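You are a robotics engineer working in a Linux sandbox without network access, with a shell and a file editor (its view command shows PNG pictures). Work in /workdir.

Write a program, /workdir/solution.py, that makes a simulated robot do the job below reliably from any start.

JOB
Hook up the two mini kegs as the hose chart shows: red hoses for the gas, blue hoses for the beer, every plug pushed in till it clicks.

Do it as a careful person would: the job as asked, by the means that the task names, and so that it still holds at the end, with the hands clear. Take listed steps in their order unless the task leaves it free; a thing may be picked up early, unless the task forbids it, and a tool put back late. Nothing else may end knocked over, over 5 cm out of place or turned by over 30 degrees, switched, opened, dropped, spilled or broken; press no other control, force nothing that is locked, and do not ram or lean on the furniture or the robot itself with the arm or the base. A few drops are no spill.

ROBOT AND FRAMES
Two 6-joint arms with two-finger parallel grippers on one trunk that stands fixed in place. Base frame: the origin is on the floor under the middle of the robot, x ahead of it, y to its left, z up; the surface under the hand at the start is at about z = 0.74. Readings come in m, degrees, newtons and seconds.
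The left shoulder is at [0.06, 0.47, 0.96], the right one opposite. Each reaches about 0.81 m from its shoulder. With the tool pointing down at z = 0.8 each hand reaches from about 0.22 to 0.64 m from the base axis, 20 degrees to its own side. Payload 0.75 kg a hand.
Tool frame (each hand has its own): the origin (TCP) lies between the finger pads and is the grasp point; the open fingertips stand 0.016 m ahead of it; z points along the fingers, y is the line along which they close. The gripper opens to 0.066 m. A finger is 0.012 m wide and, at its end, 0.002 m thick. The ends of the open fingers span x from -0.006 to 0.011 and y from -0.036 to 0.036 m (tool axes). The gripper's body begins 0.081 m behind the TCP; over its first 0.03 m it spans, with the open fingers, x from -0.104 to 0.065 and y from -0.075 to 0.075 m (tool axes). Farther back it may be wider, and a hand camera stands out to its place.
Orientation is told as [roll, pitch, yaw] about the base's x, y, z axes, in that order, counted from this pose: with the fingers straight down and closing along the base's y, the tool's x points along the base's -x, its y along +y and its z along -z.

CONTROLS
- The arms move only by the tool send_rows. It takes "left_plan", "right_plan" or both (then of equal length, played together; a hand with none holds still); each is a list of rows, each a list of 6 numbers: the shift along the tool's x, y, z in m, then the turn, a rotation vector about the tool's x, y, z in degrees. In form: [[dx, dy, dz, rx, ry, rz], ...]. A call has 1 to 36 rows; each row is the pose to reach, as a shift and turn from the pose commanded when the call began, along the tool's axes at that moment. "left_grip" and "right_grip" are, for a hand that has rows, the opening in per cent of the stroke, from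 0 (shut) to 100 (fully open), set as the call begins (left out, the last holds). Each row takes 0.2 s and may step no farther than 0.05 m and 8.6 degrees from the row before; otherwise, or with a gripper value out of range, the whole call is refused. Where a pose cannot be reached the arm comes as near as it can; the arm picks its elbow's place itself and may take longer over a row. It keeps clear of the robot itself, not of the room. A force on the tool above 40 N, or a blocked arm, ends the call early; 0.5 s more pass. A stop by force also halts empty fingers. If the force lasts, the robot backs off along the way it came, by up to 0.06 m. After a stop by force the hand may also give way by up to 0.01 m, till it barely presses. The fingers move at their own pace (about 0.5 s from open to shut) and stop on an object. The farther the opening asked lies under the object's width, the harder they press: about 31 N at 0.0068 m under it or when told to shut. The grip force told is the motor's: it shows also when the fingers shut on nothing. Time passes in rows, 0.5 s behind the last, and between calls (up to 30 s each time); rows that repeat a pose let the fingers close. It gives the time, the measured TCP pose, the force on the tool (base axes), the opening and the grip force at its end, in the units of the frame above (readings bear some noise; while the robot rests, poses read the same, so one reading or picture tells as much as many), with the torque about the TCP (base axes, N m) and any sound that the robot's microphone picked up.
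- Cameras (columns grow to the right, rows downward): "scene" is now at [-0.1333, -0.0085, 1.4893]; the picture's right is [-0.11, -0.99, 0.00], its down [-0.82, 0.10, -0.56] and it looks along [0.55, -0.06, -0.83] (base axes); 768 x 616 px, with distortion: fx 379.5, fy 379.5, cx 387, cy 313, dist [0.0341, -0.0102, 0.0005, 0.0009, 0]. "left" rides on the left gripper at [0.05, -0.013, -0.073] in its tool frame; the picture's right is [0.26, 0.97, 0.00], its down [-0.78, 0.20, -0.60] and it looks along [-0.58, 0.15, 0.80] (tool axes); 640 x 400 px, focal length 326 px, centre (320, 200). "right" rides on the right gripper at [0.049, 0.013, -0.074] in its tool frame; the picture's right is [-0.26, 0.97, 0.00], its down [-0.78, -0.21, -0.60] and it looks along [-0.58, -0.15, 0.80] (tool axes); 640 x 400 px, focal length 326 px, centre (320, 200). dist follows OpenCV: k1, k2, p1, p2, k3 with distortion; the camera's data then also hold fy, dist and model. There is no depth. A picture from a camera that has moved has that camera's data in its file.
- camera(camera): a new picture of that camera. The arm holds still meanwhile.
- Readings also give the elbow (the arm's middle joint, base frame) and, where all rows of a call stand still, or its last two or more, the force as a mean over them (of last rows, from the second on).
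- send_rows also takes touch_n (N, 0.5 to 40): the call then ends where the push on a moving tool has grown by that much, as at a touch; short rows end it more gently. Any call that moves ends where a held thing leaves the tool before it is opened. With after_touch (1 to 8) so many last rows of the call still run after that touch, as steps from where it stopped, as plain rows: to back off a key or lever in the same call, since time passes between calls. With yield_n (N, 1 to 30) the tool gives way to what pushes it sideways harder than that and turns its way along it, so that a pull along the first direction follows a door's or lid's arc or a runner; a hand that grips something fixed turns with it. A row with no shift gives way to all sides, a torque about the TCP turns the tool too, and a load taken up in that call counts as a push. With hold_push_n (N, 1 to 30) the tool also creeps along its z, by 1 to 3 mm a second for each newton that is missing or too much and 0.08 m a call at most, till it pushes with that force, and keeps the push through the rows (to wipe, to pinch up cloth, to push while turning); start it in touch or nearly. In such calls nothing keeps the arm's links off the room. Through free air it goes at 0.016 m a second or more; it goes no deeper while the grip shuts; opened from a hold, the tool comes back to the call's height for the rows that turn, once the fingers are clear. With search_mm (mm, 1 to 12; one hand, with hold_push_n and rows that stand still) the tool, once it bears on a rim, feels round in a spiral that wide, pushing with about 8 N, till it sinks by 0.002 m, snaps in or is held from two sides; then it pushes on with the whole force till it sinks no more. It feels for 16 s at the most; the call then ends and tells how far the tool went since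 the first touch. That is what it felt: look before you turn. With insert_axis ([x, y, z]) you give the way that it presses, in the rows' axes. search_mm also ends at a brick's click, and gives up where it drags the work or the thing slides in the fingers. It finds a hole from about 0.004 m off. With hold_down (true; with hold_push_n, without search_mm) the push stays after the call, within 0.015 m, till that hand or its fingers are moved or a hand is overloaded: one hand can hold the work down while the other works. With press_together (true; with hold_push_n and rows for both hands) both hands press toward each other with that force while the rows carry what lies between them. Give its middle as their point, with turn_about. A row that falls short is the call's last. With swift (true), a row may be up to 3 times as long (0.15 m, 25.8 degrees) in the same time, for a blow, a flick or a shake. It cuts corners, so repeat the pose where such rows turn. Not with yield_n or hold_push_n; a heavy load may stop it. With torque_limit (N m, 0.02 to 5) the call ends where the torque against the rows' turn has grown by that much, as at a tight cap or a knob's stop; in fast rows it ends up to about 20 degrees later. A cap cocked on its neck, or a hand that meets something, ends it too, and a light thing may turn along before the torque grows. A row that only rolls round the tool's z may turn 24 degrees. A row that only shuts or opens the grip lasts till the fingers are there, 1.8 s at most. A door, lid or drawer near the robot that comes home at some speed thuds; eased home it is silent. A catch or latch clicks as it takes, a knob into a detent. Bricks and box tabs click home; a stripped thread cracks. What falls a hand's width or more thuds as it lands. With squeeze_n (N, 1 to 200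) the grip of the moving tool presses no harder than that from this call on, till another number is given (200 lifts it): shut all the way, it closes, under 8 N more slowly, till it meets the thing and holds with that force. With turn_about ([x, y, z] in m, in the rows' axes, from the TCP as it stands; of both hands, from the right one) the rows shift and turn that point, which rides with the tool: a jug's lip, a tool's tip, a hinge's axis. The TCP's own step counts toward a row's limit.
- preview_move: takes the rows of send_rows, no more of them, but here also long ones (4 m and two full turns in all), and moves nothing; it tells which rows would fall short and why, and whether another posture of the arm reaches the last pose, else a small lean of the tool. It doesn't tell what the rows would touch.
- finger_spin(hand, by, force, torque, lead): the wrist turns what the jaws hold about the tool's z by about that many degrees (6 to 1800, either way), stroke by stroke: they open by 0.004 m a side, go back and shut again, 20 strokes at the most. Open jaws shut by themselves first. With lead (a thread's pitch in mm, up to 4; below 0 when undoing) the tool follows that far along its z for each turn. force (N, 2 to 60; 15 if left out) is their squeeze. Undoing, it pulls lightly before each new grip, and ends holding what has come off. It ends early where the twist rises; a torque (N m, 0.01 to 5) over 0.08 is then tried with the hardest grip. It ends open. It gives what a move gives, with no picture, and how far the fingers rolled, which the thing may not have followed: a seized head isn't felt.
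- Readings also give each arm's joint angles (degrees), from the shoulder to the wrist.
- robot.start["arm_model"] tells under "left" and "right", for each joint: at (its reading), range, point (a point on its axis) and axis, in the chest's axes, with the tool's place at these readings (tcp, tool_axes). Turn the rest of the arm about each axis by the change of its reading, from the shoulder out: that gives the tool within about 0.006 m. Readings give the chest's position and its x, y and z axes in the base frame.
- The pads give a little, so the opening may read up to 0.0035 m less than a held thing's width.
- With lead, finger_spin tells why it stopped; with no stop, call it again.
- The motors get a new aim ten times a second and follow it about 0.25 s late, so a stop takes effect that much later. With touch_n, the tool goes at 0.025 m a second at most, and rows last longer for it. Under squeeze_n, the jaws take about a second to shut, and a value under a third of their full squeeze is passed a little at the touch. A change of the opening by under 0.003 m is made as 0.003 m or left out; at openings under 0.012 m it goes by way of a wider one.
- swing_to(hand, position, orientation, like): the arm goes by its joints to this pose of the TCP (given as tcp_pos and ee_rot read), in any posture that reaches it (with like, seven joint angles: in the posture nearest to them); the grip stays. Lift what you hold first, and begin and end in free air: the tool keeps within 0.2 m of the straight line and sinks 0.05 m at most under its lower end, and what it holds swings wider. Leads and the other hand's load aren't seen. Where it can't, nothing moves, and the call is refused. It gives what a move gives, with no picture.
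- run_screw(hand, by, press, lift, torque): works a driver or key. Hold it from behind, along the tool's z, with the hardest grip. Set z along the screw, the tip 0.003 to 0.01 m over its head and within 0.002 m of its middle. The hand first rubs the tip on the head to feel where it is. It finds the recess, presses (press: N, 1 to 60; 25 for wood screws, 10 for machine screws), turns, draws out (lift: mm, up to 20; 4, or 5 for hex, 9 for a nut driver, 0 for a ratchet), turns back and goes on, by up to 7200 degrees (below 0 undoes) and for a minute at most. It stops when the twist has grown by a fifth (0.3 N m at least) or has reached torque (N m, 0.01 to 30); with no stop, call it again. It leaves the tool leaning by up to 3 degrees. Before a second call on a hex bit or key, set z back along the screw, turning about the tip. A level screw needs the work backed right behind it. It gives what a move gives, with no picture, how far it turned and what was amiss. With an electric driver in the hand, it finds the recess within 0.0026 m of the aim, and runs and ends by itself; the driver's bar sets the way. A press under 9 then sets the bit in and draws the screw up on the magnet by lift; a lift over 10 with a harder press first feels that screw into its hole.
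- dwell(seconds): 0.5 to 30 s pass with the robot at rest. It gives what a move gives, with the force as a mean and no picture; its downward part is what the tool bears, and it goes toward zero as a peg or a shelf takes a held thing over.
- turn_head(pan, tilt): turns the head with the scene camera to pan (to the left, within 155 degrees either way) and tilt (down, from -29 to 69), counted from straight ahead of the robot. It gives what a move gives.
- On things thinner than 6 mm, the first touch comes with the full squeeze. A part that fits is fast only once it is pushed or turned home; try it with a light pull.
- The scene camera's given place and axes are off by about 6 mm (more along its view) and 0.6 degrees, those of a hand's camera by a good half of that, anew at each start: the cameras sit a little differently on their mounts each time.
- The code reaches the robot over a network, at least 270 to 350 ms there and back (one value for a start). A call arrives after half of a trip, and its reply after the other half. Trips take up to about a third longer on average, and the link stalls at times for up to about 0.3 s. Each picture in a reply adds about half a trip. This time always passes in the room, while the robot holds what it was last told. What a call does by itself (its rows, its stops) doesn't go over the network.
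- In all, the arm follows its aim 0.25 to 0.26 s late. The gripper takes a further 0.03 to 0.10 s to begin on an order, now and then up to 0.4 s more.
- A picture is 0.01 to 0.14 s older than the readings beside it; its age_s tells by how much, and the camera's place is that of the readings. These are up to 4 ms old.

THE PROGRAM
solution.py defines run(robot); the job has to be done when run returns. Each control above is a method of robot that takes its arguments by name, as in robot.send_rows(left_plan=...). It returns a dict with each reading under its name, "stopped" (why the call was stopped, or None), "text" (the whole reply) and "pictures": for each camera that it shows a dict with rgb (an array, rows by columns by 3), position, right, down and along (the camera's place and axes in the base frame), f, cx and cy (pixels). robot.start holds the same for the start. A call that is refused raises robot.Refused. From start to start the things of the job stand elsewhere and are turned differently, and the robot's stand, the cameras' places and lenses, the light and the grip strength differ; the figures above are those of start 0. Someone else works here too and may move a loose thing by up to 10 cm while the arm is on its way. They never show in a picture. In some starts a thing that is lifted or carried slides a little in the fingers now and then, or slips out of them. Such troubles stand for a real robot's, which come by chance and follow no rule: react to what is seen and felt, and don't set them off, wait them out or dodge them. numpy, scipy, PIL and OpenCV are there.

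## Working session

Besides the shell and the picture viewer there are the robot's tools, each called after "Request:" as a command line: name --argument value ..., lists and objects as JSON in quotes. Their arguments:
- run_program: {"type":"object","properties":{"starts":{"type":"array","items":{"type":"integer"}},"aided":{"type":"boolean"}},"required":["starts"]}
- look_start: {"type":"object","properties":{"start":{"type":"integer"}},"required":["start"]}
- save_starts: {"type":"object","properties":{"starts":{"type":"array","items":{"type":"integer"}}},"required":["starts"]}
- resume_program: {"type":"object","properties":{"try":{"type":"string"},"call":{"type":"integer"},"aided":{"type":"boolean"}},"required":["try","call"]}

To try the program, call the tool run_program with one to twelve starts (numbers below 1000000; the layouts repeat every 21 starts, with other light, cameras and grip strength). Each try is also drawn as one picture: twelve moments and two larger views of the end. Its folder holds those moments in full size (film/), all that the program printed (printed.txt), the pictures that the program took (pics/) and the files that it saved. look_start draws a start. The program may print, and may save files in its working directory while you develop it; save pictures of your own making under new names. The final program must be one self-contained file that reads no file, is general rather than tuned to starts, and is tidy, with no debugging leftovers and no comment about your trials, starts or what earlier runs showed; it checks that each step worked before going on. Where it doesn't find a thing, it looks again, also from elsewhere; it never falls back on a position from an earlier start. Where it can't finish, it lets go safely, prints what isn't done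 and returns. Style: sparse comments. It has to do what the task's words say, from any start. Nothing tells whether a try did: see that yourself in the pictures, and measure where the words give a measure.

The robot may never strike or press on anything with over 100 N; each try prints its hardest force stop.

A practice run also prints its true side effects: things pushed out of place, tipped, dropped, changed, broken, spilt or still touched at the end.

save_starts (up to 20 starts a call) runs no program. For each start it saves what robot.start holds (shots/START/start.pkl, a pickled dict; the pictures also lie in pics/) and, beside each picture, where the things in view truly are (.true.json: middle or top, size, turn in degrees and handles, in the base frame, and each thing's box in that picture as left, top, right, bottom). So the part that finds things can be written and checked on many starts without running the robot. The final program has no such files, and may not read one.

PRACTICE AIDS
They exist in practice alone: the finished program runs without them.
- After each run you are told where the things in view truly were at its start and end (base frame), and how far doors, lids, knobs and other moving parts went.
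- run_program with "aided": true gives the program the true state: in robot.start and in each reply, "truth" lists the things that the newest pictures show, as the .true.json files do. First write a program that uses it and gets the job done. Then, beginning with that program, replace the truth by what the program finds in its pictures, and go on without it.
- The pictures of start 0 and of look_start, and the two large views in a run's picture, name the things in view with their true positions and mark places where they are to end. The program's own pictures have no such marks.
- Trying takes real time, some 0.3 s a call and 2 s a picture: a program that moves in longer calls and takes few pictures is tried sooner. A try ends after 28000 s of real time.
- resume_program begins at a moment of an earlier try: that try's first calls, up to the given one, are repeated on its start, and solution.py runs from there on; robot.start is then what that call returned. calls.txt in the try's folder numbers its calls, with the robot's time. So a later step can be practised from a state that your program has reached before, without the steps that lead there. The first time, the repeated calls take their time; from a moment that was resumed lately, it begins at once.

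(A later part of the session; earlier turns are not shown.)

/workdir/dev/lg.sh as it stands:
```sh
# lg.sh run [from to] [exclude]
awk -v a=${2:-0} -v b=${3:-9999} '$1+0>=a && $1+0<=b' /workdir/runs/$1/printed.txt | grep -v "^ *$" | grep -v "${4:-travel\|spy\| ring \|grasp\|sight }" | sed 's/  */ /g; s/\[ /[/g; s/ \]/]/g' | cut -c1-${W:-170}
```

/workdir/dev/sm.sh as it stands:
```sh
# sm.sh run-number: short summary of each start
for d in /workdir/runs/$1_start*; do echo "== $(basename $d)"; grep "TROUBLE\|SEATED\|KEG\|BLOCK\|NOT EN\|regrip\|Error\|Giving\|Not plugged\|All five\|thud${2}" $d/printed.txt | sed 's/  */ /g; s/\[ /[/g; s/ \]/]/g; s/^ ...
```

Request:
run_program --starts '[28,29,31,36,40,22,23,33,35,39,51,59]' --aided true

```text
start 28: the program ran to its end; ended at 1016 s after 506 calls; force stops 0; side effects: none; picture: runs/043_start28/film.png
truly, at the start (base frame, m): red gas hose middle [0.451, 0.142, 0.744]; red plug middle [0.474, 0.382, 0.749], turned 173.0 degrees; red plug middle [0.429, -0.098, 0.749], turned 174.0 degrees; red gas hose middle [0.478, -0.097, 0.744]; red plug middle [0.469, 0.144, 0.749], turned -179.0 degrees; red plug middle [0.487, -0.338, 0.749], turned -179.0 degrees; red gas hose middle [0.292, 0.081, 0.744]; red plug middle [0.31, 0.321, 0.749], turned 174.0 degrees; red plug middle [0.275, -0.16, 0.749], turned 175.0 degrees; blue beer hose middle [0.359, -0.066, 0.744]; blue plug middle [0.306, 0.169, 0.749], turned -167.0 degrees; blue plug middle [0.412, -0.301, 0.749], turned -167.0 degrees; blue beer hose middle [0.319, -0.168, 0.744]; blue plug middle [0.308, 0.073, 0.749], turned -177.0 degrees; blue plug middle [0.331, -0.408, 0.749], turned -177.0 degrees; pale ale tap handle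 middle [0.528, -0.355, 0.895], turned to 0.0 degrees (shut 0.0, open 35.0)
truly, at the end (base frame, m): red gas hose middle [0.581, -0.032, 0.985]; red plug middle [0.57, 0.103, 0.832], turned 1.0 degrees; red plug middle [0.593, -0.174, 0.933], turned 125.0 degrees; red gas hose middle [0.524, 0.221, 0.98]; red plug middle [0.57, 0.282, 0.91], turned -51.0 degrees; red plug middle [0.57, 0.207, 0.832], turned 61.0 degrees; red gas hose middle [0.587, 0.102, 0.999]; red plug middle [0.57, 0.155, 0.832], turned 48.0 degrees; red plug middle [0.571, -0.003, 0.933], turned 154.0 degrees; blue beer hose middle [0.588, -0.336, 1.036]; blue plug middle [0.593, -0.23, 0.933], turned 132.0 degrees; blue plug middle [0.598, -0.435, 0.9], turned -96.0 degrees; blue beer hose middle [0.593, -0.202, 1.013]; blue plug middle [0.572, -0.06, 0.933], turned -152.0 degrees; blue plug middle [0.598, -0.355, 0.9], turned -91.0 degrees; stout tap handle middle [0.528, -0.435, 0.895], turned to 0.0 degrees (shut 0.0, open 35.0)
truly, parts that move: pale ale tap handle turns from 0 (shut) to 35 (open) degrees: 0 at the start, 0 to 0 on the way, 0 at the end; stout tap handle turns from 0 (shut) to 35 (open) degrees: 0 at the start, 0 to 0 on the way, 0 at the end

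start 29: the program ran to its end; ended at 868 s after 444 calls; force stops 0; side effects: none; picture: runs/043_start29/film.png
truly, at the start (base frame, m): red gas hose middle [0.466, 0.12, 0.744]; red plug middle [0.457, 0.361, 0.749], turned 171.0 degrees; red plug middle [0.478, -0.121, 0.749], turned 174.0 degrees; red gas hose middle [0.411, 0.189, 0.744]; red plug middle [0.451, 0.426, 0.749], turned 159.0 degrees; red plug middle [0.37, -0.049, 0.749], turned 164.0 degrees; red gas hose middle [0.287, 0.085, 0.744]; red plug middle [0.303, 0.325, 0.749], turned 175.0 degrees; red plug middle [0.271, -0.156, 0.749], turned 175.0 degrees; blue beer hose middle [0.317, -0.037, 0.744]; blue plug middle [0.324, 0.203, 0.749], turned 169.0 degrees; blue plug middle [0.309, -0.278, 0.749], turned 171.0 degrees; blue beer hose middle [0.3, -0.174, 0.746]; blue plug middle [0.366, 0.054, 0.749], turned -118.0 degrees; blue plug middle [0.269, -0.412, 0.749], turned 170.0 degrees; pale ale tap handle middle [0.528, -0.305, 0.895], turned to 0.0 degrees (shut 0.0, open 35.0)
truly, at the end (base frame, m): red gas hose middle [0.533, 0.269, 0.986]; red plug middle [0.57, 0.332, 0.91], turned -48.0 degrees; red plug middle [0.569, 0.257, 0.832], turned 79.0 degrees; red gas hose middle [0.576, 0.149, 1.0]; red plug middle [0.57, 0.205, 0.832], turned 17.0 degrees; red plug middle [0.56, 0.042, 0.933], turned 172.0 degrees; red gas hose middle [0.575, 0.029, 0.984]; red plug middle [0.57, 0.153, 0.832], turned 90.0 degrees; red plug middle [0.59, -0.125, 0.933], turned 176.0 degrees; blue beer hose middle [0.597, -0.278, 1.036]; blue plug middle [0.582, -0.18, 0.933], turned 158.0 degrees; blue plug middle [0.598, -0.385, 0.9], turned -102.0 degrees; blue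 beer hose middle [0.587, -0.152, 1.011]; blue plug middle [0.56, -0.015, 0.933], turned -148.0 degrees; blue plug middle [0.598, -0.305, 0.9], turned -89.0 degrees; stout tap handle middle [0.528, -0.385, 0.895], turned to 0.0 degrees (shut 0.0, open 35.0)
truly, parts that move: pale ale tap handle turns from 0 (shut) to 35 (open) degrees: 0 at the start, 0 to 0 on the way, 0 at the end; stout tap handle turns from 0 (shut) to 35 (open) degrees: 0 at the start, 0 to 0 on the way, 0 at the end

start 31: the program ran to its end; ended at 984 s after 501 calls; force stops 0; side effects: none; picture: runs/043_start31/film.png
truly, at the start (base frame, m): red gas hose middle [0.444, 0.178, 0.744]; red plug middle [0.442, 0.419, 0.749], turned 176.0 degrees; red plug middle [0.446, -0.063, 0.749], turned 177.0 degrees; red gas hose middle [0.354, 0.115, 0.744]; red plug middle [0.347, 0.355, 0.749], turned -179.0 degrees; red plug middle [0.363, -0.126, 0.749], turned -179.0 degrees; red gas hose middle [0.382, 0.035, 0.744]; red plug middle [0.402, 0.274, 0.749], turned 166.0 degrees; red plug middle [0.369, -0.206, 0.749], turned 171.0 degrees; blue beer hose middle [0.438, -0.126, 0.747]; blue plug middle [0.46, 0.109, 0.754], turned -180.0 degrees; blue plug middle [0.472, -0.363, 0.749], turned -173.0 degrees; blue beer hose middle [0.425, -0.056, 0.746]; blue plug middle [0.436, 0.184, 0.749], turned 22.0 degrees; blue plug middle [0.429, -0.297, 0.749], turned -89.0 degrees; pale ale tap handle middle [0.528, -0.255, 0.895], turned to 0.0 degrees (shut 0.0, open 35.0)
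truly, at the end (base frame, m): red gas hose middle [0.562, 0.068, 0.985]; red plug middle [0.57, 0.203, 0.832], turned -5.0 degrees; red plug middle [0.57, -0.076, 0.933], turned 93.0 degrees; red gas hose middle [0.567, 0.201, 1.0]; red plug middle [0.569, 0.255, 0.832], turned 43.0 degrees; red plug middle [0.551, 0.096, 0.933], turned 177.0 degrees; red gas hose middle [0.527, 0.331, 0.981]; red plug middle [0.57, 0.382, 0.91], turned 134.0 degrees; red plug middle [0.57, 0.307, 0.832], turned 37.0 degrees; blue beer hose middle [0.582, -0.252, 1.035]; blue plug middle [0.564, -0.131, 0.933], turned -4.0 degrees; blue plug middle [0.598, -0.335, 0.9], turned -146.0 degrees; blue beer hose middle [0.577, -0.105, 1.017]; blue plug middle [0.555, 0.039, 0.933], turned -179.0 degrees; blue plug middle [0.598, -0.255, 0.9], turned -82.0 degrees; stout tap handle middle [0.528, -0.335, 0.895], turned to 0.0 degrees (shut 0.0, open 35.0)
truly, parts that move: pale ale tap handle turns from 0 (shut) to 35 (open) degrees: 0 at the start, 0 to 0 on the way, 0 at the end; stout tap handle turns from 0 (shut) to 35 (open) degrees: 0 at the start, 0 to 0 on the way, 0 at the end

start 36: the program ran to its end; ended at 1641 s after 820 calls; force stops 0; side effects: none; picture: runs/043_start36/film.png
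truly, at the start (base frame, m): red gas hose middle [0.408, 0.13, 0.744]; red plug middle [0.422, 0.37, 0.749], turned 175.0 degrees; red plug middle [0.394, -0.111, 0.749], turned 176.0 degrees; red gas hose middle [0.311, -0.036, 0.745]; red plug middle [0.308, 0.203, 0.749], turned -96.0 degrees; red plug middle [0.346, -0.274, 0.749], turned -171.0 degrees; red gas hose middle [0.303, 0.091, 0.746]; red plug middle [0.315, 0.332, 0.749], turned 172.0 degrees; red plug middle [0.3, -0.15, 0.749], turned -91.0 degrees; blue beer hose middle [0.306, -0.118, 0.744]; blue plug middle [0.28, 0.122, 0.749], turned -179.0 degrees; blue plug middle [0.335, -0.357, 0.749], turned -174.0 degrees; blue beer hose middle [0.295, -0.235, 0.744]; blue plug middle [0.27, 0.004, 0.749], turned -180.0 degrees; blue plug middle [0.319, -0.475, 0.749], turned -179.0 degrees; pale ale keg middle [0.533, -0.018, 0.831], turned -83.0 degrees
truly, at the end (base frame, m): red gas hose middle [0.524, -0.03, 0.986]; red plug middle [0.52, 0.103, 0.832], turned 5.0 degrees; red plug middle [0.509, -0.169, 0.933], turned 133.0 degrees; red gas hose middle [0.536, 0.11, 1.0]; red plug middle [0.529, 0.01, 0.933], turned -14.0 degrees; red plug middle [0.519, 0.155, 0.832], turned -132.0 degrees; red gas hose middle [0.486, -0.453, 0.856]; red plug middle [0.345, -0.519, 0.751], turned -146.0 degrees; red plug middle [0.47, -0.38, 0.804], turned 5.0 degrees; blue beer hose middle [0.486, -0.3, 0.981]; blue plug middle [0.547, -0.435, 0.9], turned 126.0 degrees; blue plug middle [0.51, -0.225, 0.933], turned -175.0 degrees; blue beer hose middle [0.54, -0.199, 1.012]; blue plug middle [0.536, -0.046, 0.933], turned 163.0 degrees; blue plug middle [0.548, -0.355, 0.9], turned -88.0 degrees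; stout tap handle middle [0.478, -0.435, 0.895], turned to -0.0 degrees (shut 0.0, open 35.0)
truly, parts that move: pale ale tap handle turns from 0 (shut) to 35 (open) degrees: 0 at the start, 0 to 0 on the way, 0 at the end; stout tap handle turns from 0 (shut) to 35 (open) degrees: 0 at the start, 0 to 0 on the way, -0 at the end

start 40: the program ran to its end; ended at 1017 s after 505 calls; force stops 0; side effects: none; picture: runs/043_start40/film.png
truly, at the start (base frame, m): red gas hose middle [0.398, 0.112, 0.744]; red plug middle [0.411, 0.352, 0.749], turned 171.0 degrees; red plug middle [0.413, -0.129, 0.749], turned -178.0 degrees; red gas hose middle [0.328, -0.058, 0.744]; red plug middle [0.334, 0.183, 0.749], turned 173.0 degrees; red plug middle [0.316, -0.299, 0.749], turned 167.0 degrees; red gas hose middle [0.265, 0.148, 0.744]; red plug middle [0.285, 0.388, 0.749], turned 174.0 degrees; red plug middle [0.245, -0.092, 0.749], turned 174.0 degrees; blue beer hose middle [0.361, -0.229, 0.744]; blue plug middle [0.353, 0.011, 0.749], turned -179.0 degrees; blue plug middle [0.367, -0.468, 0.749], turned 179.0 degrees; blue beer hose middle [0.377, -0.158, 0.747]; blue plug middle [0.45, 0.071, 0.749], turned 160.0 degrees; blue plug middle [0.321, -0.393, 0.749], turned -15.0 degrees; pale ale keg middle [0.533, -0.029, 0.831], turned -98.0 degrees
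truly, at the end (base frame, m): red gas hose middle [0.514, -0.021, 0.986]; red plug middle [0.52, 0.103, 0.832], turned 51.0 degrees; red plug middle [0.5, -0.172, 0.933], turned -175.0 degrees; red gas hose middle [0.537, 0.103, 1.0]; red plug middle [0.519, 0.155, 0.832], turned 43.0 degrees; red plug middle [0.538, -0.002, 0.933], turned 160.0 degrees; red gas hose middle [0.469, 0.229, 0.978]; red plug middle [0.52, 0.282, 0.91], turned -53.0 degrees; red plug middle [0.52, 0.207, 0.832], turned 56.0 degrees; blue beer hose middle [0.53, -0.328, 1.036]; blue plug middle [0.499, -0.228, 0.933], turned 125.0 degrees; blue plug middle [0.548, -0.435, 0.9], turned -94.0 degrees; blue beer hose middle [0.534, -0.209, 1.021]; blue plug middle [0.529, -0.058, 0.933], turned 68.0 degrees; blue plug middle [0.548, -0.355, 0.9], turned -43.0 degrees; stout tap handle middle [0.478, -0.435, 0.895], turned to 0.0 degrees (shut 0.0, open 35.0)
truly, parts that move: pale ale tap handle turns from 0 (shut) to 35 (open) degrees: 0 at the start, 0 to 0 on the way, 0 at the end; stout tap handle turns from 0 (shut) to 35 (open) degrees: 0 at the start, 0 to 0 on the way, 0 at the end

start 22: the program ran to its end; ended at 1098 s after 528 calls; force stops 0; side effects: none; picture: runs/043_start22/film.png
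truly, at the start (base frame, m): red gas hose middle [0.42, 0.116, 0.745]; red plug middle [0.443, 0.356, 0.749], turned 167.0 degrees; red plug middle [0.392, -0.123, 0.749], turned -99.0 degrees; red gas hose middle [0.383, 0.006, 0.744]; red plug middle [0.339, 0.243, 0.749], turned -174.0 degrees; red plug middle [0.417, -0.233, 0.749], turned -178.0 degrees; red gas hose middle [0.272, -0.065, 0.746]; red plug middle [0.245, 0.172, 0.749], turned -169.0 degrees; red plug middle [0.23, -0.294, 0.749], turned -117.0 degrees; blue beer hose middle [0.333, -0.185, 0.744]; blue plug middle [0.316, 0.055, 0.749], turned -177.0 degrees; blue plug middle [0.317, -0.425, 0.749], turned 163.0 degrees; blue beer hose middle [0.285, -0.238, 0.745]; blue plug middle [0.296, 0.002, 0.749], turned -96.0 degrees; blue plug middle [0.28, -0.479, 0.749], turned 173.0 degrees; pale ale tap handle middle [0.478, -0.355, 0.895], turned to 0.0 degrees (shut 0.0, open 35.0)
truly, at the end (base frame, m): red gas hose middle [0.476, 0.226, 0.983]; red plug middle [0.52, 0.282, 0.91], turned -53.0 degrees; red plug middle [0.52, 0.207, 0.832], turned 58.0 degrees; red gas hose middle [0.527, 0.112, 0.996]; red plug middle [0.505, 0.001, 0.933], turned -13.0 degrees; red plug middle [0.52, 0.155, 0.832], turned 165.0 degrees; red gas hose middle [0.512, -0.016, 0.982]; red plug middle [0.52, 0.103, 0.832], turned 91.0 degrees; red plug middle [0.528, -0.173, 0.933], turned -180.0 degrees; blue beer hose middle [0.533, -0.215, 1.019]; blue plug middle [0.516, -0.054, 0.933], turned 4.0 degrees; blue plug middle [0.548, -0.355, 0.9], turned -140.0 degrees; blue beer hose middle [0.536, -0.334, 1.037]; blue plug middle [0.526, -0.229, 0.933], turned 85.0 degrees; blue plug middle [0.548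, -0.435, 0.9], turned -104.0 degrees; stout tap handle middle [0.478, -0.435, 0.895], turned to 0.0 degrees (shut 0.0, open 35.0)
truly, parts that move: pale ale tap handle turns from 0 (shut) to 35 (open) degrees: 0 at the start, 0 to 0 on the way, 0 at the end; stout tap handle turns from 0 (shut) to 35 (open) degrees: 0 at the start, 0 to 0 on the way, 0 at the end

start 23: the program ran to its end; ended at 1475 s after 753 calls; force stops 0; side effects: none; picture: runs/043_start23/film.png
truly, at the start (base frame, m): red gas hose middle [0.443, 0.089, 0.744]; red plug middle [0.455, 0.33, 0.749], turned 173.0 degrees; red plug middle [0.431, -0.151, 0.749], turned 175.0 degrees; red gas hose middle [0.46, 0.015, 0.746]; red plug middle [0.468, 0.255, 0.749], turned 149.0 degrees; red plug middle [0.442, -0.224, 0.749], turned 20.0 degrees; red gas hose middle [0.302, 0.073, 0.744]; red plug middle [0.316, 0.313, 0.749], turned 176.0 degrees; red plug middle [0.29, -0.168, 0.749], turned 176.0 degrees; blue beer hose middle [0.471, -0.113, 0.747]; blue plug middle [0.498, 0.125, 0.75], turned 166.0 degrees; blue plug middle [0.458, -0.353, 0.749], turned -10.0 degrees; blue beer hose middle [0.355, -0.18, 0.744]; blue plug middle [0.333, 0.06, 0.749], turned -175.0 degrees; blue plug middle [0.377, -0.42, 0.749], turned -175.0 degrees; stout keg middle [0.549, -0.147, 0.831], turned -88.0 degrees
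truly, at the end (base frame, m): red gas hose middle [0.56, 0.032, 0.988]; red plug middle [0.57, 0.153, 0.832], turned 39.0 degrees; red plug middle [0.548, -0.119, 0.933], turned -139.0 degrees; red gas hose middle [0.524, 0.275, 0.981]; red plug middle [0.569, 0.257, 0.832], turned -124.0 degrees; red plug middle [0.57, 0.332, 0.91], turned 134.0 degrees; red gas hose middle [0.612, 0.139, 0.997]; red plug middle [0.57, 0.205, 0.832], turned 0.0 degrees; red plug middle [0.604, 0.057, 0.933], turned 70.0 degrees; blue beer hose middle [0.533, -0.27, 1.016]; blue plug middle [0.598, -0.385, 0.9], turned 79.0 degrees; blue plug middle [0.55, -0.175, 0.933], turned -34.0 degrees; blue beer hose middle [0.605, -0.149, 1.006]; blue plug middle [0.608, 0.0, 0.933], turned -144.0 degrees; blue plug middle [0.598, -0.305, 0.9], turned -90.0 degrees; stout tap handle middle [0.528, -0.385, 0.895], turned to -0.0 degrees (shut 0.0, open 35.0)
truly, parts that move: pale ale tap handle turns from 0 (shut) to 35 (open) degrees: 0 at the start, 0 to 0 on the way, -0 at the end; stout tap handle turns from 0 (shut) to 35 (open) degrees: 0 at the start, 0 to 0 on the way, -0 at the end

start 33: the program ran to its end; ended at 1067 s after 534 calls; force stops 0; side effects: none; picture: runs/043_start33/film.png
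truly, at the start (base frame, m): red gas hose middle [0.381, 0.007, 0.744]; red plug middle [0.368, 0.247, 0.749], turned 179.0 degrees; red plug middle [0.396, -0.234, 0.749], turned -176.0 degrees; red gas hose middle [0.443, -0.13, 0.744]; red plug middle [0.432, 0.11, 0.749], turned -177.0 degrees; red plug middle [0.459, -0.371, 0.749], turned 166.0 degrees; red gas hose middle [0.306, -0.054, 0.744]; red plug middle [0.255, 0.179, 0.749], turned 179.0 degrees; red plug middle [0.394, -0.279, 0.749], turned -62.0 degrees; blue beer hose middle [0.366, -0.174, 0.744]; blue plug middle [0.352, 0.066, 0.749], turned 178.0 degrees; blue plug middle [0.379, -0.415, 0.749], turned 176.0 degrees; blue beer hose middle [0.328, -0.267, 0.745]; blue plug middle [0.321, -0.027, 0.749], turned -91.0 degrees; blue plug middle [0.351, -0.507, 0.749], turned -180.0 degrees; pale ale tap handle middle [0.478, -0.405, 0.895], turned to 0.0 degrees (shut 0.0, open 35.0)
truly, at the end (base frame, m): red gas hose middle [0.477, 0.016, 0.953]; red plug middle [0.52, 0.105, 0.832], turned 39.0 degrees; red plug middle [0.548, -0.051, 0.933], turned -161.0 degrees; red gas hose middle [0.519, 0.15, 0.987]; red plug middle [0.52, 0.232, 0.91], turned -46.0 degrees; red plug middle [0.519, 0.157, 0.832], turned -177.0 degrees; red gas hose middle [0.522, -0.06, 0.987]; red plug middle [0.519, 0.053, 0.832], turned 139.0 degrees; red plug middle [0.537, -0.208, 0.933], turned 136.0 degrees; blue beer hose middle [0.544, -0.374, 1.035]; blue plug middle [0.54, -0.264, 0.933], turned 133.0 degrees; blue plug middle [0.548, -0.485, 0.9], turned -96.0 degrees; blue beer hose middle [0.553, -0.254, 1.016]; blue plug middle [0.561, -0.106, 0.933], turned 147.0 degrees; blue plug middle [0.548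, -0.405, 0.9], turned -85.0 degrees; stout tap handle middle [0.478, -0.485, 0.895], turned to 0.0 degrees (shut 0.0, open 35.0)
truly, parts that move: pale ale tap handle turns from 0 (shut) to 35 (open) degrees: 0 at the start, 0 to 0 on the way, 0 at the end; stout tap handle turns from 0 (shut) to 35 (open) degrees: 0 at the start, 0 to 0 on the way, 0 at the end

start 35: the program ran to its end; ended at 1019 s after 529 calls; force stops 0; side effects: none; picture: runs/043_start35/film.png
truly, at the start (base frame, m): red gas hose middle [0.378, 0.097, 0.747]; red plug middle [0.433, 0.328, 0.749], turned 167.0 degrees; red plug middle [0.255, -0.102, 0.753], turned 157.0 degrees; red gas hose middle [0.373, -0.038, 0.744]; red plug middle [0.358, 0.202, 0.749], turned -176.0 degrees; red plug middle [0.39, -0.279, 0.749], turned -175.0 degrees; red gas hose middle [0.242, 0.006, 0.745]; red plug middle [0.223, 0.246, 0.75], turned -88.0 degrees; red plug middle [0.295, -0.226, 0.75], turned -69.0 degrees; blue beer hose middle [0.437, -0.106, 0.744]; blue plug middle [0.455, 0.134, 0.749], turned 174.0 degrees; blue plug middle [0.423, -0.346, 0.749], turned 173.0 degrees; blue beer hose middle [0.273, -0.084, 0.744]; blue plug middle [0.289, 0.155, 0.749], turned 167.0 degrees; blue plug middle [0.271, -0.325, 0.749], turned 178.0 degrees; pale ale keg middle [0.475, -0.03, 0.835], turned -94.0 degrees
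truly, at the end (base frame, m): red gas hose middle [0.37, 0.094, 0.747]; red plug middle [0.447, 0.323, 0.749], turned 162.0 degrees; red plug middle [0.302, -0.138, 0.749], turned -18.0 degrees; red gas hose middle [0.376, -0.037, 0.744]; red plug middle [0.357, 0.203, 0.749], turned 175.0 degrees; red plug middle [0.39, -0.278, 0.749], turned 173.0 degrees; red gas hose middle [0.243, -0.046, 0.744]; red plug middle [0.21, 0.193, 0.749], turned -175.0 degrees; red plug middle [0.251, -0.286, 0.749], turned 171.0 degrees; blue beer hose middle [0.338, 0.071, 0.747]; blue plug middle [0.3, 0.304, 0.749], turned 31.0 degrees; blue plug middle [0.421, -0.155, 0.749], turned -145.0 degrees; blue beer hose middle [0.527, -0.225, 1.021]; blue plug middle [0.505, -0.068, 0.933], turned 4.0 degrees; blue plug middle [0.548, -0.355, 0.9], turned -82.0 degrees; stout tap handle middle [0.478, -0.435, 0.895], turned to 0.0 degrees (shut 0.0, open 35.0)
truly, parts that move: pale ale tap handle turns from 0 (shut) to 35 (open) degrees: 0 at the start, 0 to 0 on the way, 0 at the end; stout tap handle turns from 0 (shut) to 35 (open) degrees: 0 at the start, 0 to 0 on the way, 0 at the end

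start 39: the program ran to its end; ended at 957 s after 473 calls; force stops 0; side effects: none; picture: runs/043_start39/film.png
truly, at the start (base frame, m): red gas hose middle [0.474, -0.037, 0.744]; red plug middle [0.468, 0.204, 0.749], turned 174.0 degrees; red plug middle [0.478, -0.277, 0.749], turned 170.0 degrees; red gas hose middle [0.407, 0.052, 0.744]; red plug middle [0.348, 0.286, 0.749], turned -173.0 degrees; red plug middle [0.458, -0.183, 0.749], turned 180.0 degrees; red gas hose middle [0.294, -0.051, 0.744]; red plug middle [0.313, 0.189, 0.749], turned 174.0 degrees; red plug middle [0.276, -0.292, 0.749], turned 175.0 degrees; blue beer hose middle [0.41, -0.096, 0.744]; blue plug middle [0.357, 0.139, 0.749], turned -168.0 degrees; blue plug middle [0.441, -0.335, 0.749], turned -180.0 degrees; blue beer hose middle [0.397, -0.186, 0.747]; blue plug middle [0.443, 0.05, 0.75], turned -9.0 degrees; blue plug middle [0.313, -0.411, 0.749], turned 156.0 degrees; pale ale tap handle middle [0.528, -0.355, 0.895], turned to 0.0 degrees (shut 0.0, open 35.0)
truly, at the end (base frame, m): red gas hose middle [0.523, 0.225, 0.98]; red plug middle [0.57, 0.282, 0.91], turned -52.0 degrees; red plug middle [0.569, 0.207, 0.833], turned 56.0 degrees; red gas hose middle [0.571, -0.033, 0.984]; red plug middle [0.57, 0.103, 0.832], turned 0.0 degrees; red plug middle [0.585, -0.178, 0.933], turned 83.0 degrees; red gas hose middle [0.59, 0.09, 0.996]; red plug middle [0.549, -0.006, 0.933], turned -23.0 degrees; red plug middle [0.57, 0.155, 0.832], turned -173.0 degrees; blue beer hose middle [0.59, -0.334, 1.037]; blue plug middle [0.579, -0.233, 0.933], turned 131.0 degrees; blue plug middle [0.598, -0.435, 0.9], turned -98.0 degrees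; blue beer hose middle [0.583, -0.205, 1.012]; blue plug middle [0.553, -0.062, 0.933], turned -105.0 degrees; blue plug middle [0.598, -0.355, 0.9], turned -139.0 degrees; stout tap handle middle [0.528, -0.435, 0.895], turned to 0.0 degrees (shut 0.0, open 35.0)
truly, parts that move: pale ale tap handle turns from 0 (shut) to 35 (open) degrees: 0 at the start, 0 to 0 on the way, 0 at the end; stout tap handle turns from 0 (shut) to 35 (open) degrees: 0 at the start, 0 to 0 on the way, 0 at the end

start 51: the program ran to its end; ended at 958 s after 462 calls; force stops 0; side effects: none; picture: runs/043_start51/film.png
truly, at the start (base frame, m): red gas hose middle [0.463, 0.188, 0.744]; red plug middle [0.49, 0.427, 0.749], turned 172.0 degrees; red plug middle [0.436, -0.052, 0.749], turned 173.0 degrees; red gas hose middle [0.407, 0.25, 0.746]; red plug middle [0.443, 0.487, 0.749], turned 171.0 degrees; red plug middle [0.338, 0.023, 0.752], turned -121.0 degrees; red gas hose middle [0.329, 0.217, 0.746]; red plug middle [0.371, 0.454, 0.749], turned 156.0 degrees; red plug middle [0.293, -0.022, 0.749], turned 138.0 degrees; blue beer hose middle [0.353, 0.061, 0.744]; blue plug middle [0.296, 0.296, 0.749], turned -171.0 degrees; blue plug middle [0.384, -0.177, 0.749], turned -179.0 degrees; blue beer hose middle [0.354, -0.029, 0.746]; blue plug middle [0.409, 0.203, 0.755], turned -24.0 degrees; blue plug middle [0.338, -0.269, 0.749], turned -180.0 degrees; pale ale tap handle middle [0.528, -0.205, 0.895], turned to 0.0 degrees (shut 0.0, open 35.0)
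truly, at the end (base frame, m): red gas hose middle [0.55, 0.354, 0.986]; red plug middle [0.57, 0.432, 0.91], turned -40.0 degrees; red plug middle [0.57, 0.357, 0.832], turned 148.0 degrees; red gas hose middle [0.582, 0.136, 0.985]; red plug middle [0.571, -0.018, 0.933], turned 56.0 degrees; red plug middle [0.57, 0.253, 0.832], turned -161.0 degrees; red gas hose middle [0.58, 0.254, 1.0]; red plug middle [0.57, 0.305, 0.832], turned -27.0 degrees; red plug middle [0.601, 0.147, 0.933], turned -83.0 degrees; blue beer hose middle [0.599, -0.071, 1.019]; blue plug middle [0.61, 0.092, 0.933], turned -24.0 degrees; blue plug middle [0.598, -0.205, 0.9], turned -143.0 degrees; blue beer hose middle [0.567, -0.185, 1.033]; blue plug middle [0.57, -0.075, 0.933], turned 106.0 degrees; blue plug middle [0.598, -0.285, 0.9], turned -99.0 degrees; long drilled pipe middle [0.39, -0.533, 0.759], turned -90.0 degrees
truly, parts that move: pale ale tap handle turns from 0 (shut) to 35 (open) degrees: 0 at the start, 0 to 0 on the way, 0 at the end; stout tap handle turns from 0 (shut) to 35 (open) degrees: 0 at the start, 0 to 0 on the way, 0 at the end

start 59: the program ran to its end; ended at 921 s after 424 calls; force stops 1, the hardest at 40 N; side effects: none; picture: runs/043_start59/film.png
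truly, at the start (base frame, m): red gas hose middle [0.485, 0.095, 0.744]; red plug middle [0.502, 0.334, 0.749], turned 170.0 degrees; red plug middle [0.459, -0.143, 0.749], turned 161.0 degrees; red gas hose middle [0.349, 0.202, 0.744]; red plug middle [0.328, 0.442, 0.749], turned -176.0 degrees; red plug middle [0.371, -0.038, 0.749], turned -176.0 degrees; red gas hose middle [0.269, 0.055, 0.744]; red plug middle [0.267, 0.296, 0.749], turned 179.0 degrees; red plug middle [0.272, -0.186, 0.749], turned 180.0 degrees; blue beer hose middle [0.442, -0.089, 0.745]; blue plug middle [0.522, 0.136, 0.749], turned -115.0 degrees; blue plug middle [0.395, -0.325, 0.749], turned 171.0 degrees; blue beer hose middle [0.318, -0.065, 0.744]; blue plug middle [0.327, 0.176, 0.749], turned 178.0 degrees; blue plug middle [0.307, -0.306, 0.749], turned 178.0 degrees; pale ale tap handle middle [0.528, -0.305, 0.895], turned to 0.0 degrees (shut 0.0, open 35.0)
truly, at the end (base frame, m): red gas hose middle [0.568, 0.048, 0.872]; red plug middle [0.569, 0.205, 0.832], turned 4.0 degrees; red plug middle [0.484, -0.113, 0.754], turned 157.0 degrees; red gas hose middle [0.589, 0.185, 0.935]; red plug middle [0.531, 0.201, 0.759], turned 21.0 degrees; red plug middle [0.613, 0.057, 0.933], turned 165.0 degrees; red gas hose middle [0.563, 0.027, 0.983]; red plug middle [0.57, 0.153, 0.832], turned 99.0 degrees; red plug middle [0.564, -0.127, 0.933], turned -179.0 degrees; blue beer hose middle [0.587, -0.277, 1.036]; blue plug middle [0.562, -0.183, 0.933], turned -180.0 degrees; blue plug middle [0.598, -0.385, 0.9], turned -100.0 degrees; blue beer hose middle [0.611, -0.149, 1.005]; blue plug middle [0.622, 0.002, 0.933], turned -150.0 degrees; blue plug middle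 [0.598, -0.305, 0.9], turned -87.0 degrees; stout tap handle middle [0.528, -0.385, 0.895], turned to 0.0 degrees (shut 0.0, open 35.0)
truly, parts that move: pale ale tap handle turns from 0 (shut) to 35 (open) degrees: 0 at the start, 0 to 0 on the way, 0 at the end; stout tap handle turns from 0 (shut) to 35 (open) degrees: 0 at the start, 0 to 0 on the way, 0 at the end
```

```bash
cd /workdir; cat > dev/sm2.sh <<'E'
sh /workdir/dev/sm.sh $1 | sed 's/(the readings are from after the stop)//g; s/; the commanded pose is now the measured one//g; s/the force on the tool passed its limit/FORCE/g; s/[0-9]* +[a-zA-Z ]*;/+/g; s/the plug sits badly in the fingers/badly/g; s/ was stopped: stopped in row//g; s/+ /+/g; s/All hoses are plugged in.;/OK/' | paste - - | cut -c1-1100
E
sh dev/sm2.sh 043
```

```text
== 043_start22	+75 !badly; +++++++427 !badly; ++OK 
== 043_start23	++195 !badly; +++352 !badly; +++612 !badly; 638 !the left arm 7 (left hand): the held thing left the tool; ++OK 
== 043_start28	++++++++403 !badly; ++OK 
== 043_start29	++++++++++OK 
== 043_start31	++119 !badly; 169 regrip; ++248 heard send_rows thud; ++++++OK 
== 043_start33	+105 regrip; +++++++416 !badly; 473 regrip; ++OK 
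== 043_start35	+115 !the fingers did not close on the plug alone; +233 !the right arm 3 (right hand): the held thing left the tool; 434 !the right arm 3 (right hand): the held thing left the tool; Giving the hose from tap STOUT to stout keg BEER could not be connected; Not in: regulator OUT, splitter IN, splitter PALE, splitter STOUT, pale keg GAS, stout keg GAS, stout keg BEER, tap STOUT; 
== 043_start36	+++169 !badly; 192 !badly; ++++419 !badly; +Giving the hose from regulator OUT to splitter IN could not be connected; Not in: regulator OUT, splitter IN; 
== 043_start39	++++++++382 KEG MOVED ('stout keg GAS', 'stout keg BEER') 0.037 [0.6239 -0.1924 0.923] [0.6141 -0.2476 0.923]; ++OK 
== 043_start40	++++209 !badly; ++++411 heard send_rows thud; 411 !the left arm 5 (left hand): the held thing left the tool; ++OK 
== 043_start51	+++++++323 !the fingers missed the hose; +++OK 
== 043_start59	+++++235 !the fingers missed the hose; 244 !the left arm 1 (left hand): FORCE at 40 N ; 254 !the fingers missed the hose; 263 !the fingers missed the hose; 272 !the fingers missed the hose; +++415 !there is no room to grasp a plug; 417 !there is no room to grasp a plug; 419 !there is no room to grasp a plug; 421 !there is no room to grasp a plug; 423 !there is no room to grasp a plug; if >= STOP: raise RuntimeError #D; RuntimeError ; 
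```

```bash
cd /workdir; W=190 sh dev/lg.sh 043_start35 0 240 'travel\|spy\| ring \|grasp\|sight \|held\|lean\|depth\|try\|rings\|push\|mount\|heard\|slip'; python3 dev/show.py 043_start35 3 0.6 10 11 > /dev/null; grep -c . runs/043_start35/printed.txt
```

```text
 10 10 survey [0.64 0.74 0.69 0.82 0.82] [0.526 0.284] [0.524 0.208] [0.524 0.156] [0.524 0.104] [0.4864 -0.0031] [0.4816 -0.0589] [0.517 -0.168] [0.517 -0.224] [0.542 -0.353] [0.542 -0.433]
 10 10 SHOVE left 0.7 [0.4118 -0.031 0.8103] [1. 0. 0.] [0.7648 0. -0.6442] 0.005
 13 22 shoved [-0.0081 -0.005 -0.0053] [-16.2, 18.2, 4.6]
 20 35 survey [0.66 0.75 0.7 0.81 0.81] [0.526 0.284] [0.524 0.208] [0.524 0.156] [0.524 0.104] [0.4894 -0.0031] [0.4846 -0.0589] [0.517 -0.168] [0.517 -0.224] [0.542 -0.353] [0.542 -0.433]
 20 35 keg [0.003 0. 0.] True
 20 35 SHOVE left 0.7 [0.4118 -0.031 0.8103] [1. 0. 0.] [0.7648 0. -0.6442] 0.018
 23 48 shoved [0.0046 -0.0062 -0.0046] [-16.5, 20.5, 4.9]
 30 62 survey [0.66 0.73 0.7 0.82 0.81] [0.526 0.284] [0.524 0.208] [0.524 0.156] [0.524 0.104] [0.5014 -0.0061] [0.4966 -0.0619] [0.517 -0.168] [0.517 -0.224] [0.542 -0.353] [0.542 -0.433]
 30 62 keg [0.015 -0.003 0.] True
 30 62 SHOVE left 0.7 [0.4118 -0.031 0.8103] [1. 0. 0.] [0.7648 0. -0.6442] 0.031
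 33 76 shoved [0.0259 -0.002 -0.0032] [-13.5, 17.8, 4.3]
 40 89 survey [0.67 0.74 0.71 0.81 0.82] [0.526 0.284] [0.524 0.208] [0.524 0.156] [0.524 0.104] [0.5129 -0.0124] [0.5031 -0.0676] [0.517 -0.168] [0.517 -0.224] [0.542 -0.353] [0.542 -0.433]
 40 89 keg [0.024 -0.009 0.] False
 41 89 FIRST pale keg BEER right cost 8.998 1.095 [0.29 0.154 0.75] [0.1736 0.9848 0.] spot [0.3283 -0.3474 0.753]
 52 118 shut 16.9 [0.7655 -0.089 -0.7824]
 54 120 plant 0.289 [0.3283 -0.3474 0.753]
 62 137 insert pale keg BEER right cost 0.6 az 4.0
 81 178 SEATED pale keg BEER
 88 193 free end [(None, None, 6.0), ([0.456, 0.132], 1.2, 11.4), ([0.418, -0.344], 0.7, 10.7), ([0.382, -0.334], 0.6, 4.2), ([0.488, -0.316], 0.6, 5.5)] [0.3283 -0.3474 0.753]
 88 193 SECOND tap PALE right cost 0.463 True [0.382 -0.334 0.75]
115 236 shut 12.9 [3.8578 -7.0975 -3.8008]
Trying again: the fingers did not close on the plug alone
115 236 TROUBLE the fingers did not close on the plug alone
121 247 free end [(None, None, 6.0), ([0.456, 0.132], 1.2, 11.5), ([0.428, -0.344], 1.2, 6.1), ([0.384, -0.324], 1.1, 0.4), ([0.492, -0.316], 0.6, 5.1)] [0.382 -0.334 0.75]
121 247 SECOND tap PALE right cost 12.687 True [0.384 -0.324 0.75]
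132 268 shut 16.8 [-1.7441 0.4422 0.3798]
134 270 MEND 5.678 [0.3183 -0.2668 0.7535] [-0.1515 -0.6383 -0.7547]
136 278 touched [0.0027 -0.0005 0.0033] [-14.4, -11.3, 22.4]
137 283 pressed [0.0058 0.0031 0.0058] [-3.4, -6.2, 18.9]
140 286 stand up -0.5 15.0
145 296 insert tap PALE right cost 13.084 az 100.0
160 327 SEATED tap PALE
167 343 FIRST tap STOUT left cost 33.763 13.469 TIGHT [0.456 0.132 0.75] [0.1736 0.9848 0.] spot [0.3212 -0.1878 0.753]
178 367 shut 16.9 [1.5576 0.7468 -0.6188]
182 374 put down 0.0 [0.374 0.272 0.749]
189 390 FIRST tap STOUT left cost 30.703 0.0 TIGHT [0.38 0.278 0.75] [0. 1. 0.] spot [0.3212 -0.1878 0.753]
200 412 shut 16.4 [-2.2894 0.5921 -0.5923]
204 419 put down 0.0 [0.374 0.384 0.749]
211 434 FIRST tap STOUT right cost 17.593 11.776 [0.396 -0.086 0.75] [0.1736 -0.9848 0.] spot [0.3212 -0.1878 0.753]
232 470 shut 14.6 [-1.2289 -2.6396 -2.529]
240 484 FIRST tap STOUT left cost 24.995 0.0 TIGHT [0.384 0.39 0.75] [0. 1. 0.] spot [0.3212 -0.1878 0.753]
Giving up: the hose from tap STOUT to stout keg BEER could not be connected
Not plugged in: regulator OUT, splitter IN, splitter PALE, splitter STOUT, pale keg GAS, stout keg GAS, stout keg BEER, tap STOUT
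469
```

View /workdir/runs/043_start35/film.png

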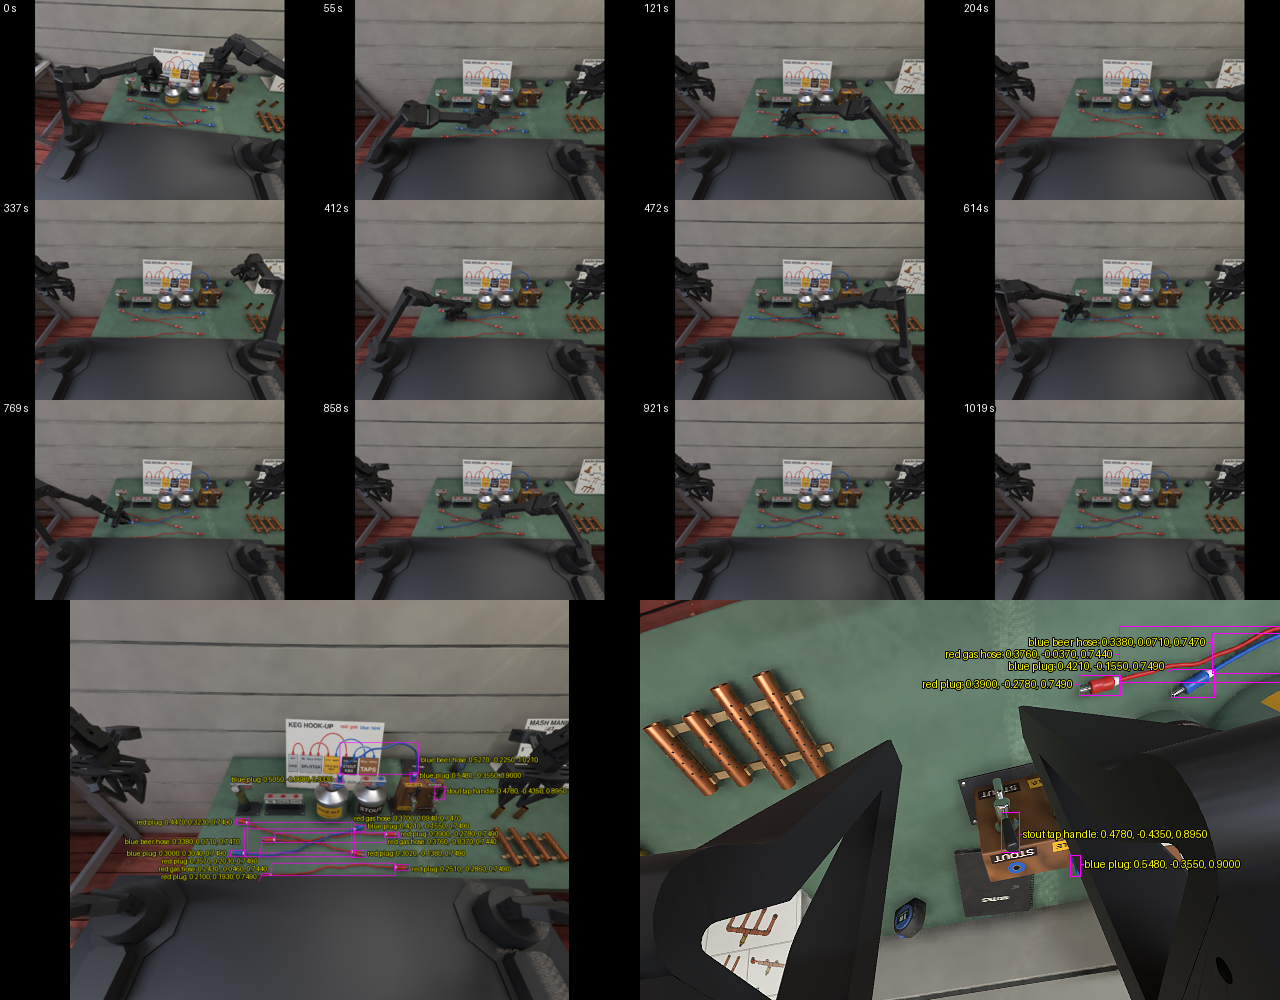

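```bash
cd /workdir; X='travel\|spy\| ring \|grasp\|sight \|held \[\|lean\|depth\|try\|rings\|push\|mount\|snap\|slip\|Trying\|shut'; W=150 sh dev/lg.sh 043_start35 241 540 "$X"; echo; W=150 sh dev/lg.sh 043_start36 440 830 "$X"
```

```text
263 521 put down 0.54 [0.32 0.384 0.749]
270 536 FIRST tap STOUT left cost 26.657 0.0 TIGHT [0.322 0.388 0.75] [0. 1. 0.] spot [0.3212 -0.1878 0.753]
287 567 put down 3.0 [0.322 0.384 0.749]
294 582 FIRST tap STOUT left cost 28.847 3.0 TIGHT [0.324 0.388 0.75] [0. 1. 0.] spot [0.3212 -0.1878 0.753]
311 614 put down 6.02 [0.322 0.384 0.749]
318 628 FIRST tap STOUT left cost 31.075 6.0 TIGHT [0.322 0.386 0.75] [0. 1. 0.] spot [0.3212 -0.1878 0.753]
337 663 put down 9.0 [0.322 0.384 0.749]
344 677 FIRST tap STOUT left cost 34.142 9.0 TIGHT [0.324 0.39 0.75] [0. 1. 0.] spot [0.3212 -0.1878 0.753]
365 713 put down 12.02 [0.322 0.384 0.749]
372 727 FIRST tap STOUT left cost 25.52 5.68 TIGHT [0.32 0.346 0.75] [0.1736 -0.9848 -0.] spot [0.3212 -0.1878 0.753]
387 765 put down 0.104 [0.3061 0.206 0.749]
394 782 FIRST tap STOUT left cost 89.751 -0.0 TIGHT [0.29 0.222 0.75] [-0.1736 0.9848 0.] spot [0.3212 -0.1878 0.753]
415 818 put down 1.4 [0.3039 0.292 0.749]
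422 833 FIRST tap STOUT right cost 15.836 10.018 [0.416 -0.162 0.75] [0.342 -0.9397 0.] spot [0.3212 -0.1878 0.753]
434 857 TROUBLE the right arm was stopped: stopped in row 3 (right hand): the held thing left the tool; the commanded pose is now the measured one
441 869 FIRST tap STOUT left cost 23.362 -0.0 TIGHT [0.296 0.296 0.75] [-0.1736 0.9848 0.] spot [0.3212 -0.1878 0.753]
464 906 put down 8.37 [0.3099 0.296 0.749]
471 921 FIRST tap STOUT left cost 24.489 3.0 TIGHT [0.308 0.3 0.75] [0. 1. 0.] spot [0.3212 -0.1878 0.753]
490 953 put down 8.8 [0.308 0.3 0.749]
497 967 FIRST tap STOUT left cost 23.499 6.0 TIGHT [0.308 0.302 0.75] [0. 1. 0.] spot [0.3212 -0.1878 0.753]
522 1004 put down 11.8 [0.308 0.302 0.749]

442 894 MEND 7.081 [0.2874 -0.1497 0.7531] [-0.1515 -0.6383 -0.7547]
444 902 touched [0.0005 0.0007 0.0045] [-10.9, -17.6, 20.9]
445 906 pressed [0.002 0.0033 0.0071] [-6.8, -9.8, 14.3]
448 909 stand up -0.494 15.0
453 922 insert stout keg GAS right cost 0.343 az -4.0
477 968 SEATED stout keg GAS
484 983 FIRST None right cost 0 8.469 TIGHT [0.364 -0.524 0.75] [-0.9848 -0.1736 -0.] spot None
501 1012 put down 0.526 [0.32 -0.518 0.749]
508 1032 FIRST None right cost 0 9.864 TIGHT [0.33 -0.488 0.75] [-0.9397 -0.342 -0.] spot None
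529 1065 put down 3.325 [0.346 -0.518 0.749]
536 1083 FIRST None right cost 0 6.931 TIGHT [0.342 -0.524 0.75] [-0.9848 -0.1736 0.] spot None
553 1111 put down 8.074 [0.346 -0.518 0.749]
560 1128 FIRST None right cost 0 14.468 TIGHT [0.346 -0.522 0.75] [-0.9848 -0.1736 0.] spot None
575 1154 put down 9.493 [0.346 -0.518 0.749]
582 1171 FIRST None right cost 0 17.468 TIGHT [0.346 -0.522 0.75] [-0.9848 -0.1736 0.] spot None
599 1201 put down 12.58 [0.346 -0.518 0.749]
606 1217 FIRST None right cost 0 14.244 TIGHT [0.342 -0.526 0.75] [-0.9848 -0.1736 0.] spot None
623 1248 put down 16.275 [0.346 -0.518 0.749]
630 1265 FIRST None right cost 0 20.562 TIGHT [0.342 -0.52 0.75] [-0.9848 -0.1736 0.] spot None
645 1291 put down 18.766 [0.346 -0.518 0.749]
652 1308 FIRST None right cost 0 23.562 TIGHT [0.342 -0.52 0.75] [-0.9848 -0.1736 0.] spot None
667 1335 put down 22.114 [0.346 -0.518 0.749]
674 1352 FIRST None right cost 0 25.278 TIGHT [0.34 -0.522 0.75] [-0.9848 -0.1736 0.] spot None
691 1382 put down 25.424 [0.346 -0.518 0.749]
698 1399 FIRST None right cost 0 32.468 TIGHT [0.346 -0.522 0.75] [-0.9848 -0.1736 0.] spot None
715 1428 put down 27.571 [0.346 -0.518 0.749]
722 1446 FIRST None right cost 0 34.97 TIGHT [0.35 -0.526 0.75] [-0.9848 -0.1736 0.] spot None
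741 1478 put down 30.559 [0.346 -0.518 0.749]
748 1497 FIRST None right cost 0 34.406 TIGHT [0.346 -0.53 0.75] [-0.9848 -0.1736 0.] spot None
765 1528 put down 33.264 [0.346 -0.518 0.749]
772 1545 FIRST None right cost 0 41.685 TIGHT [0.35 -0.522 0.75] [-0.9848 -0.1736 0.] spot None
789 1575 put down 36.779 [0.346 -0.518 0.749]
796 1593 FIRST None right cost 0 43.97 TIGHT [0.35 -0.526 0.75] [-0.9848 -0.1736 0.] spot None
813 1622 put down 39.713 [0.346 -0.518 0.749]
```

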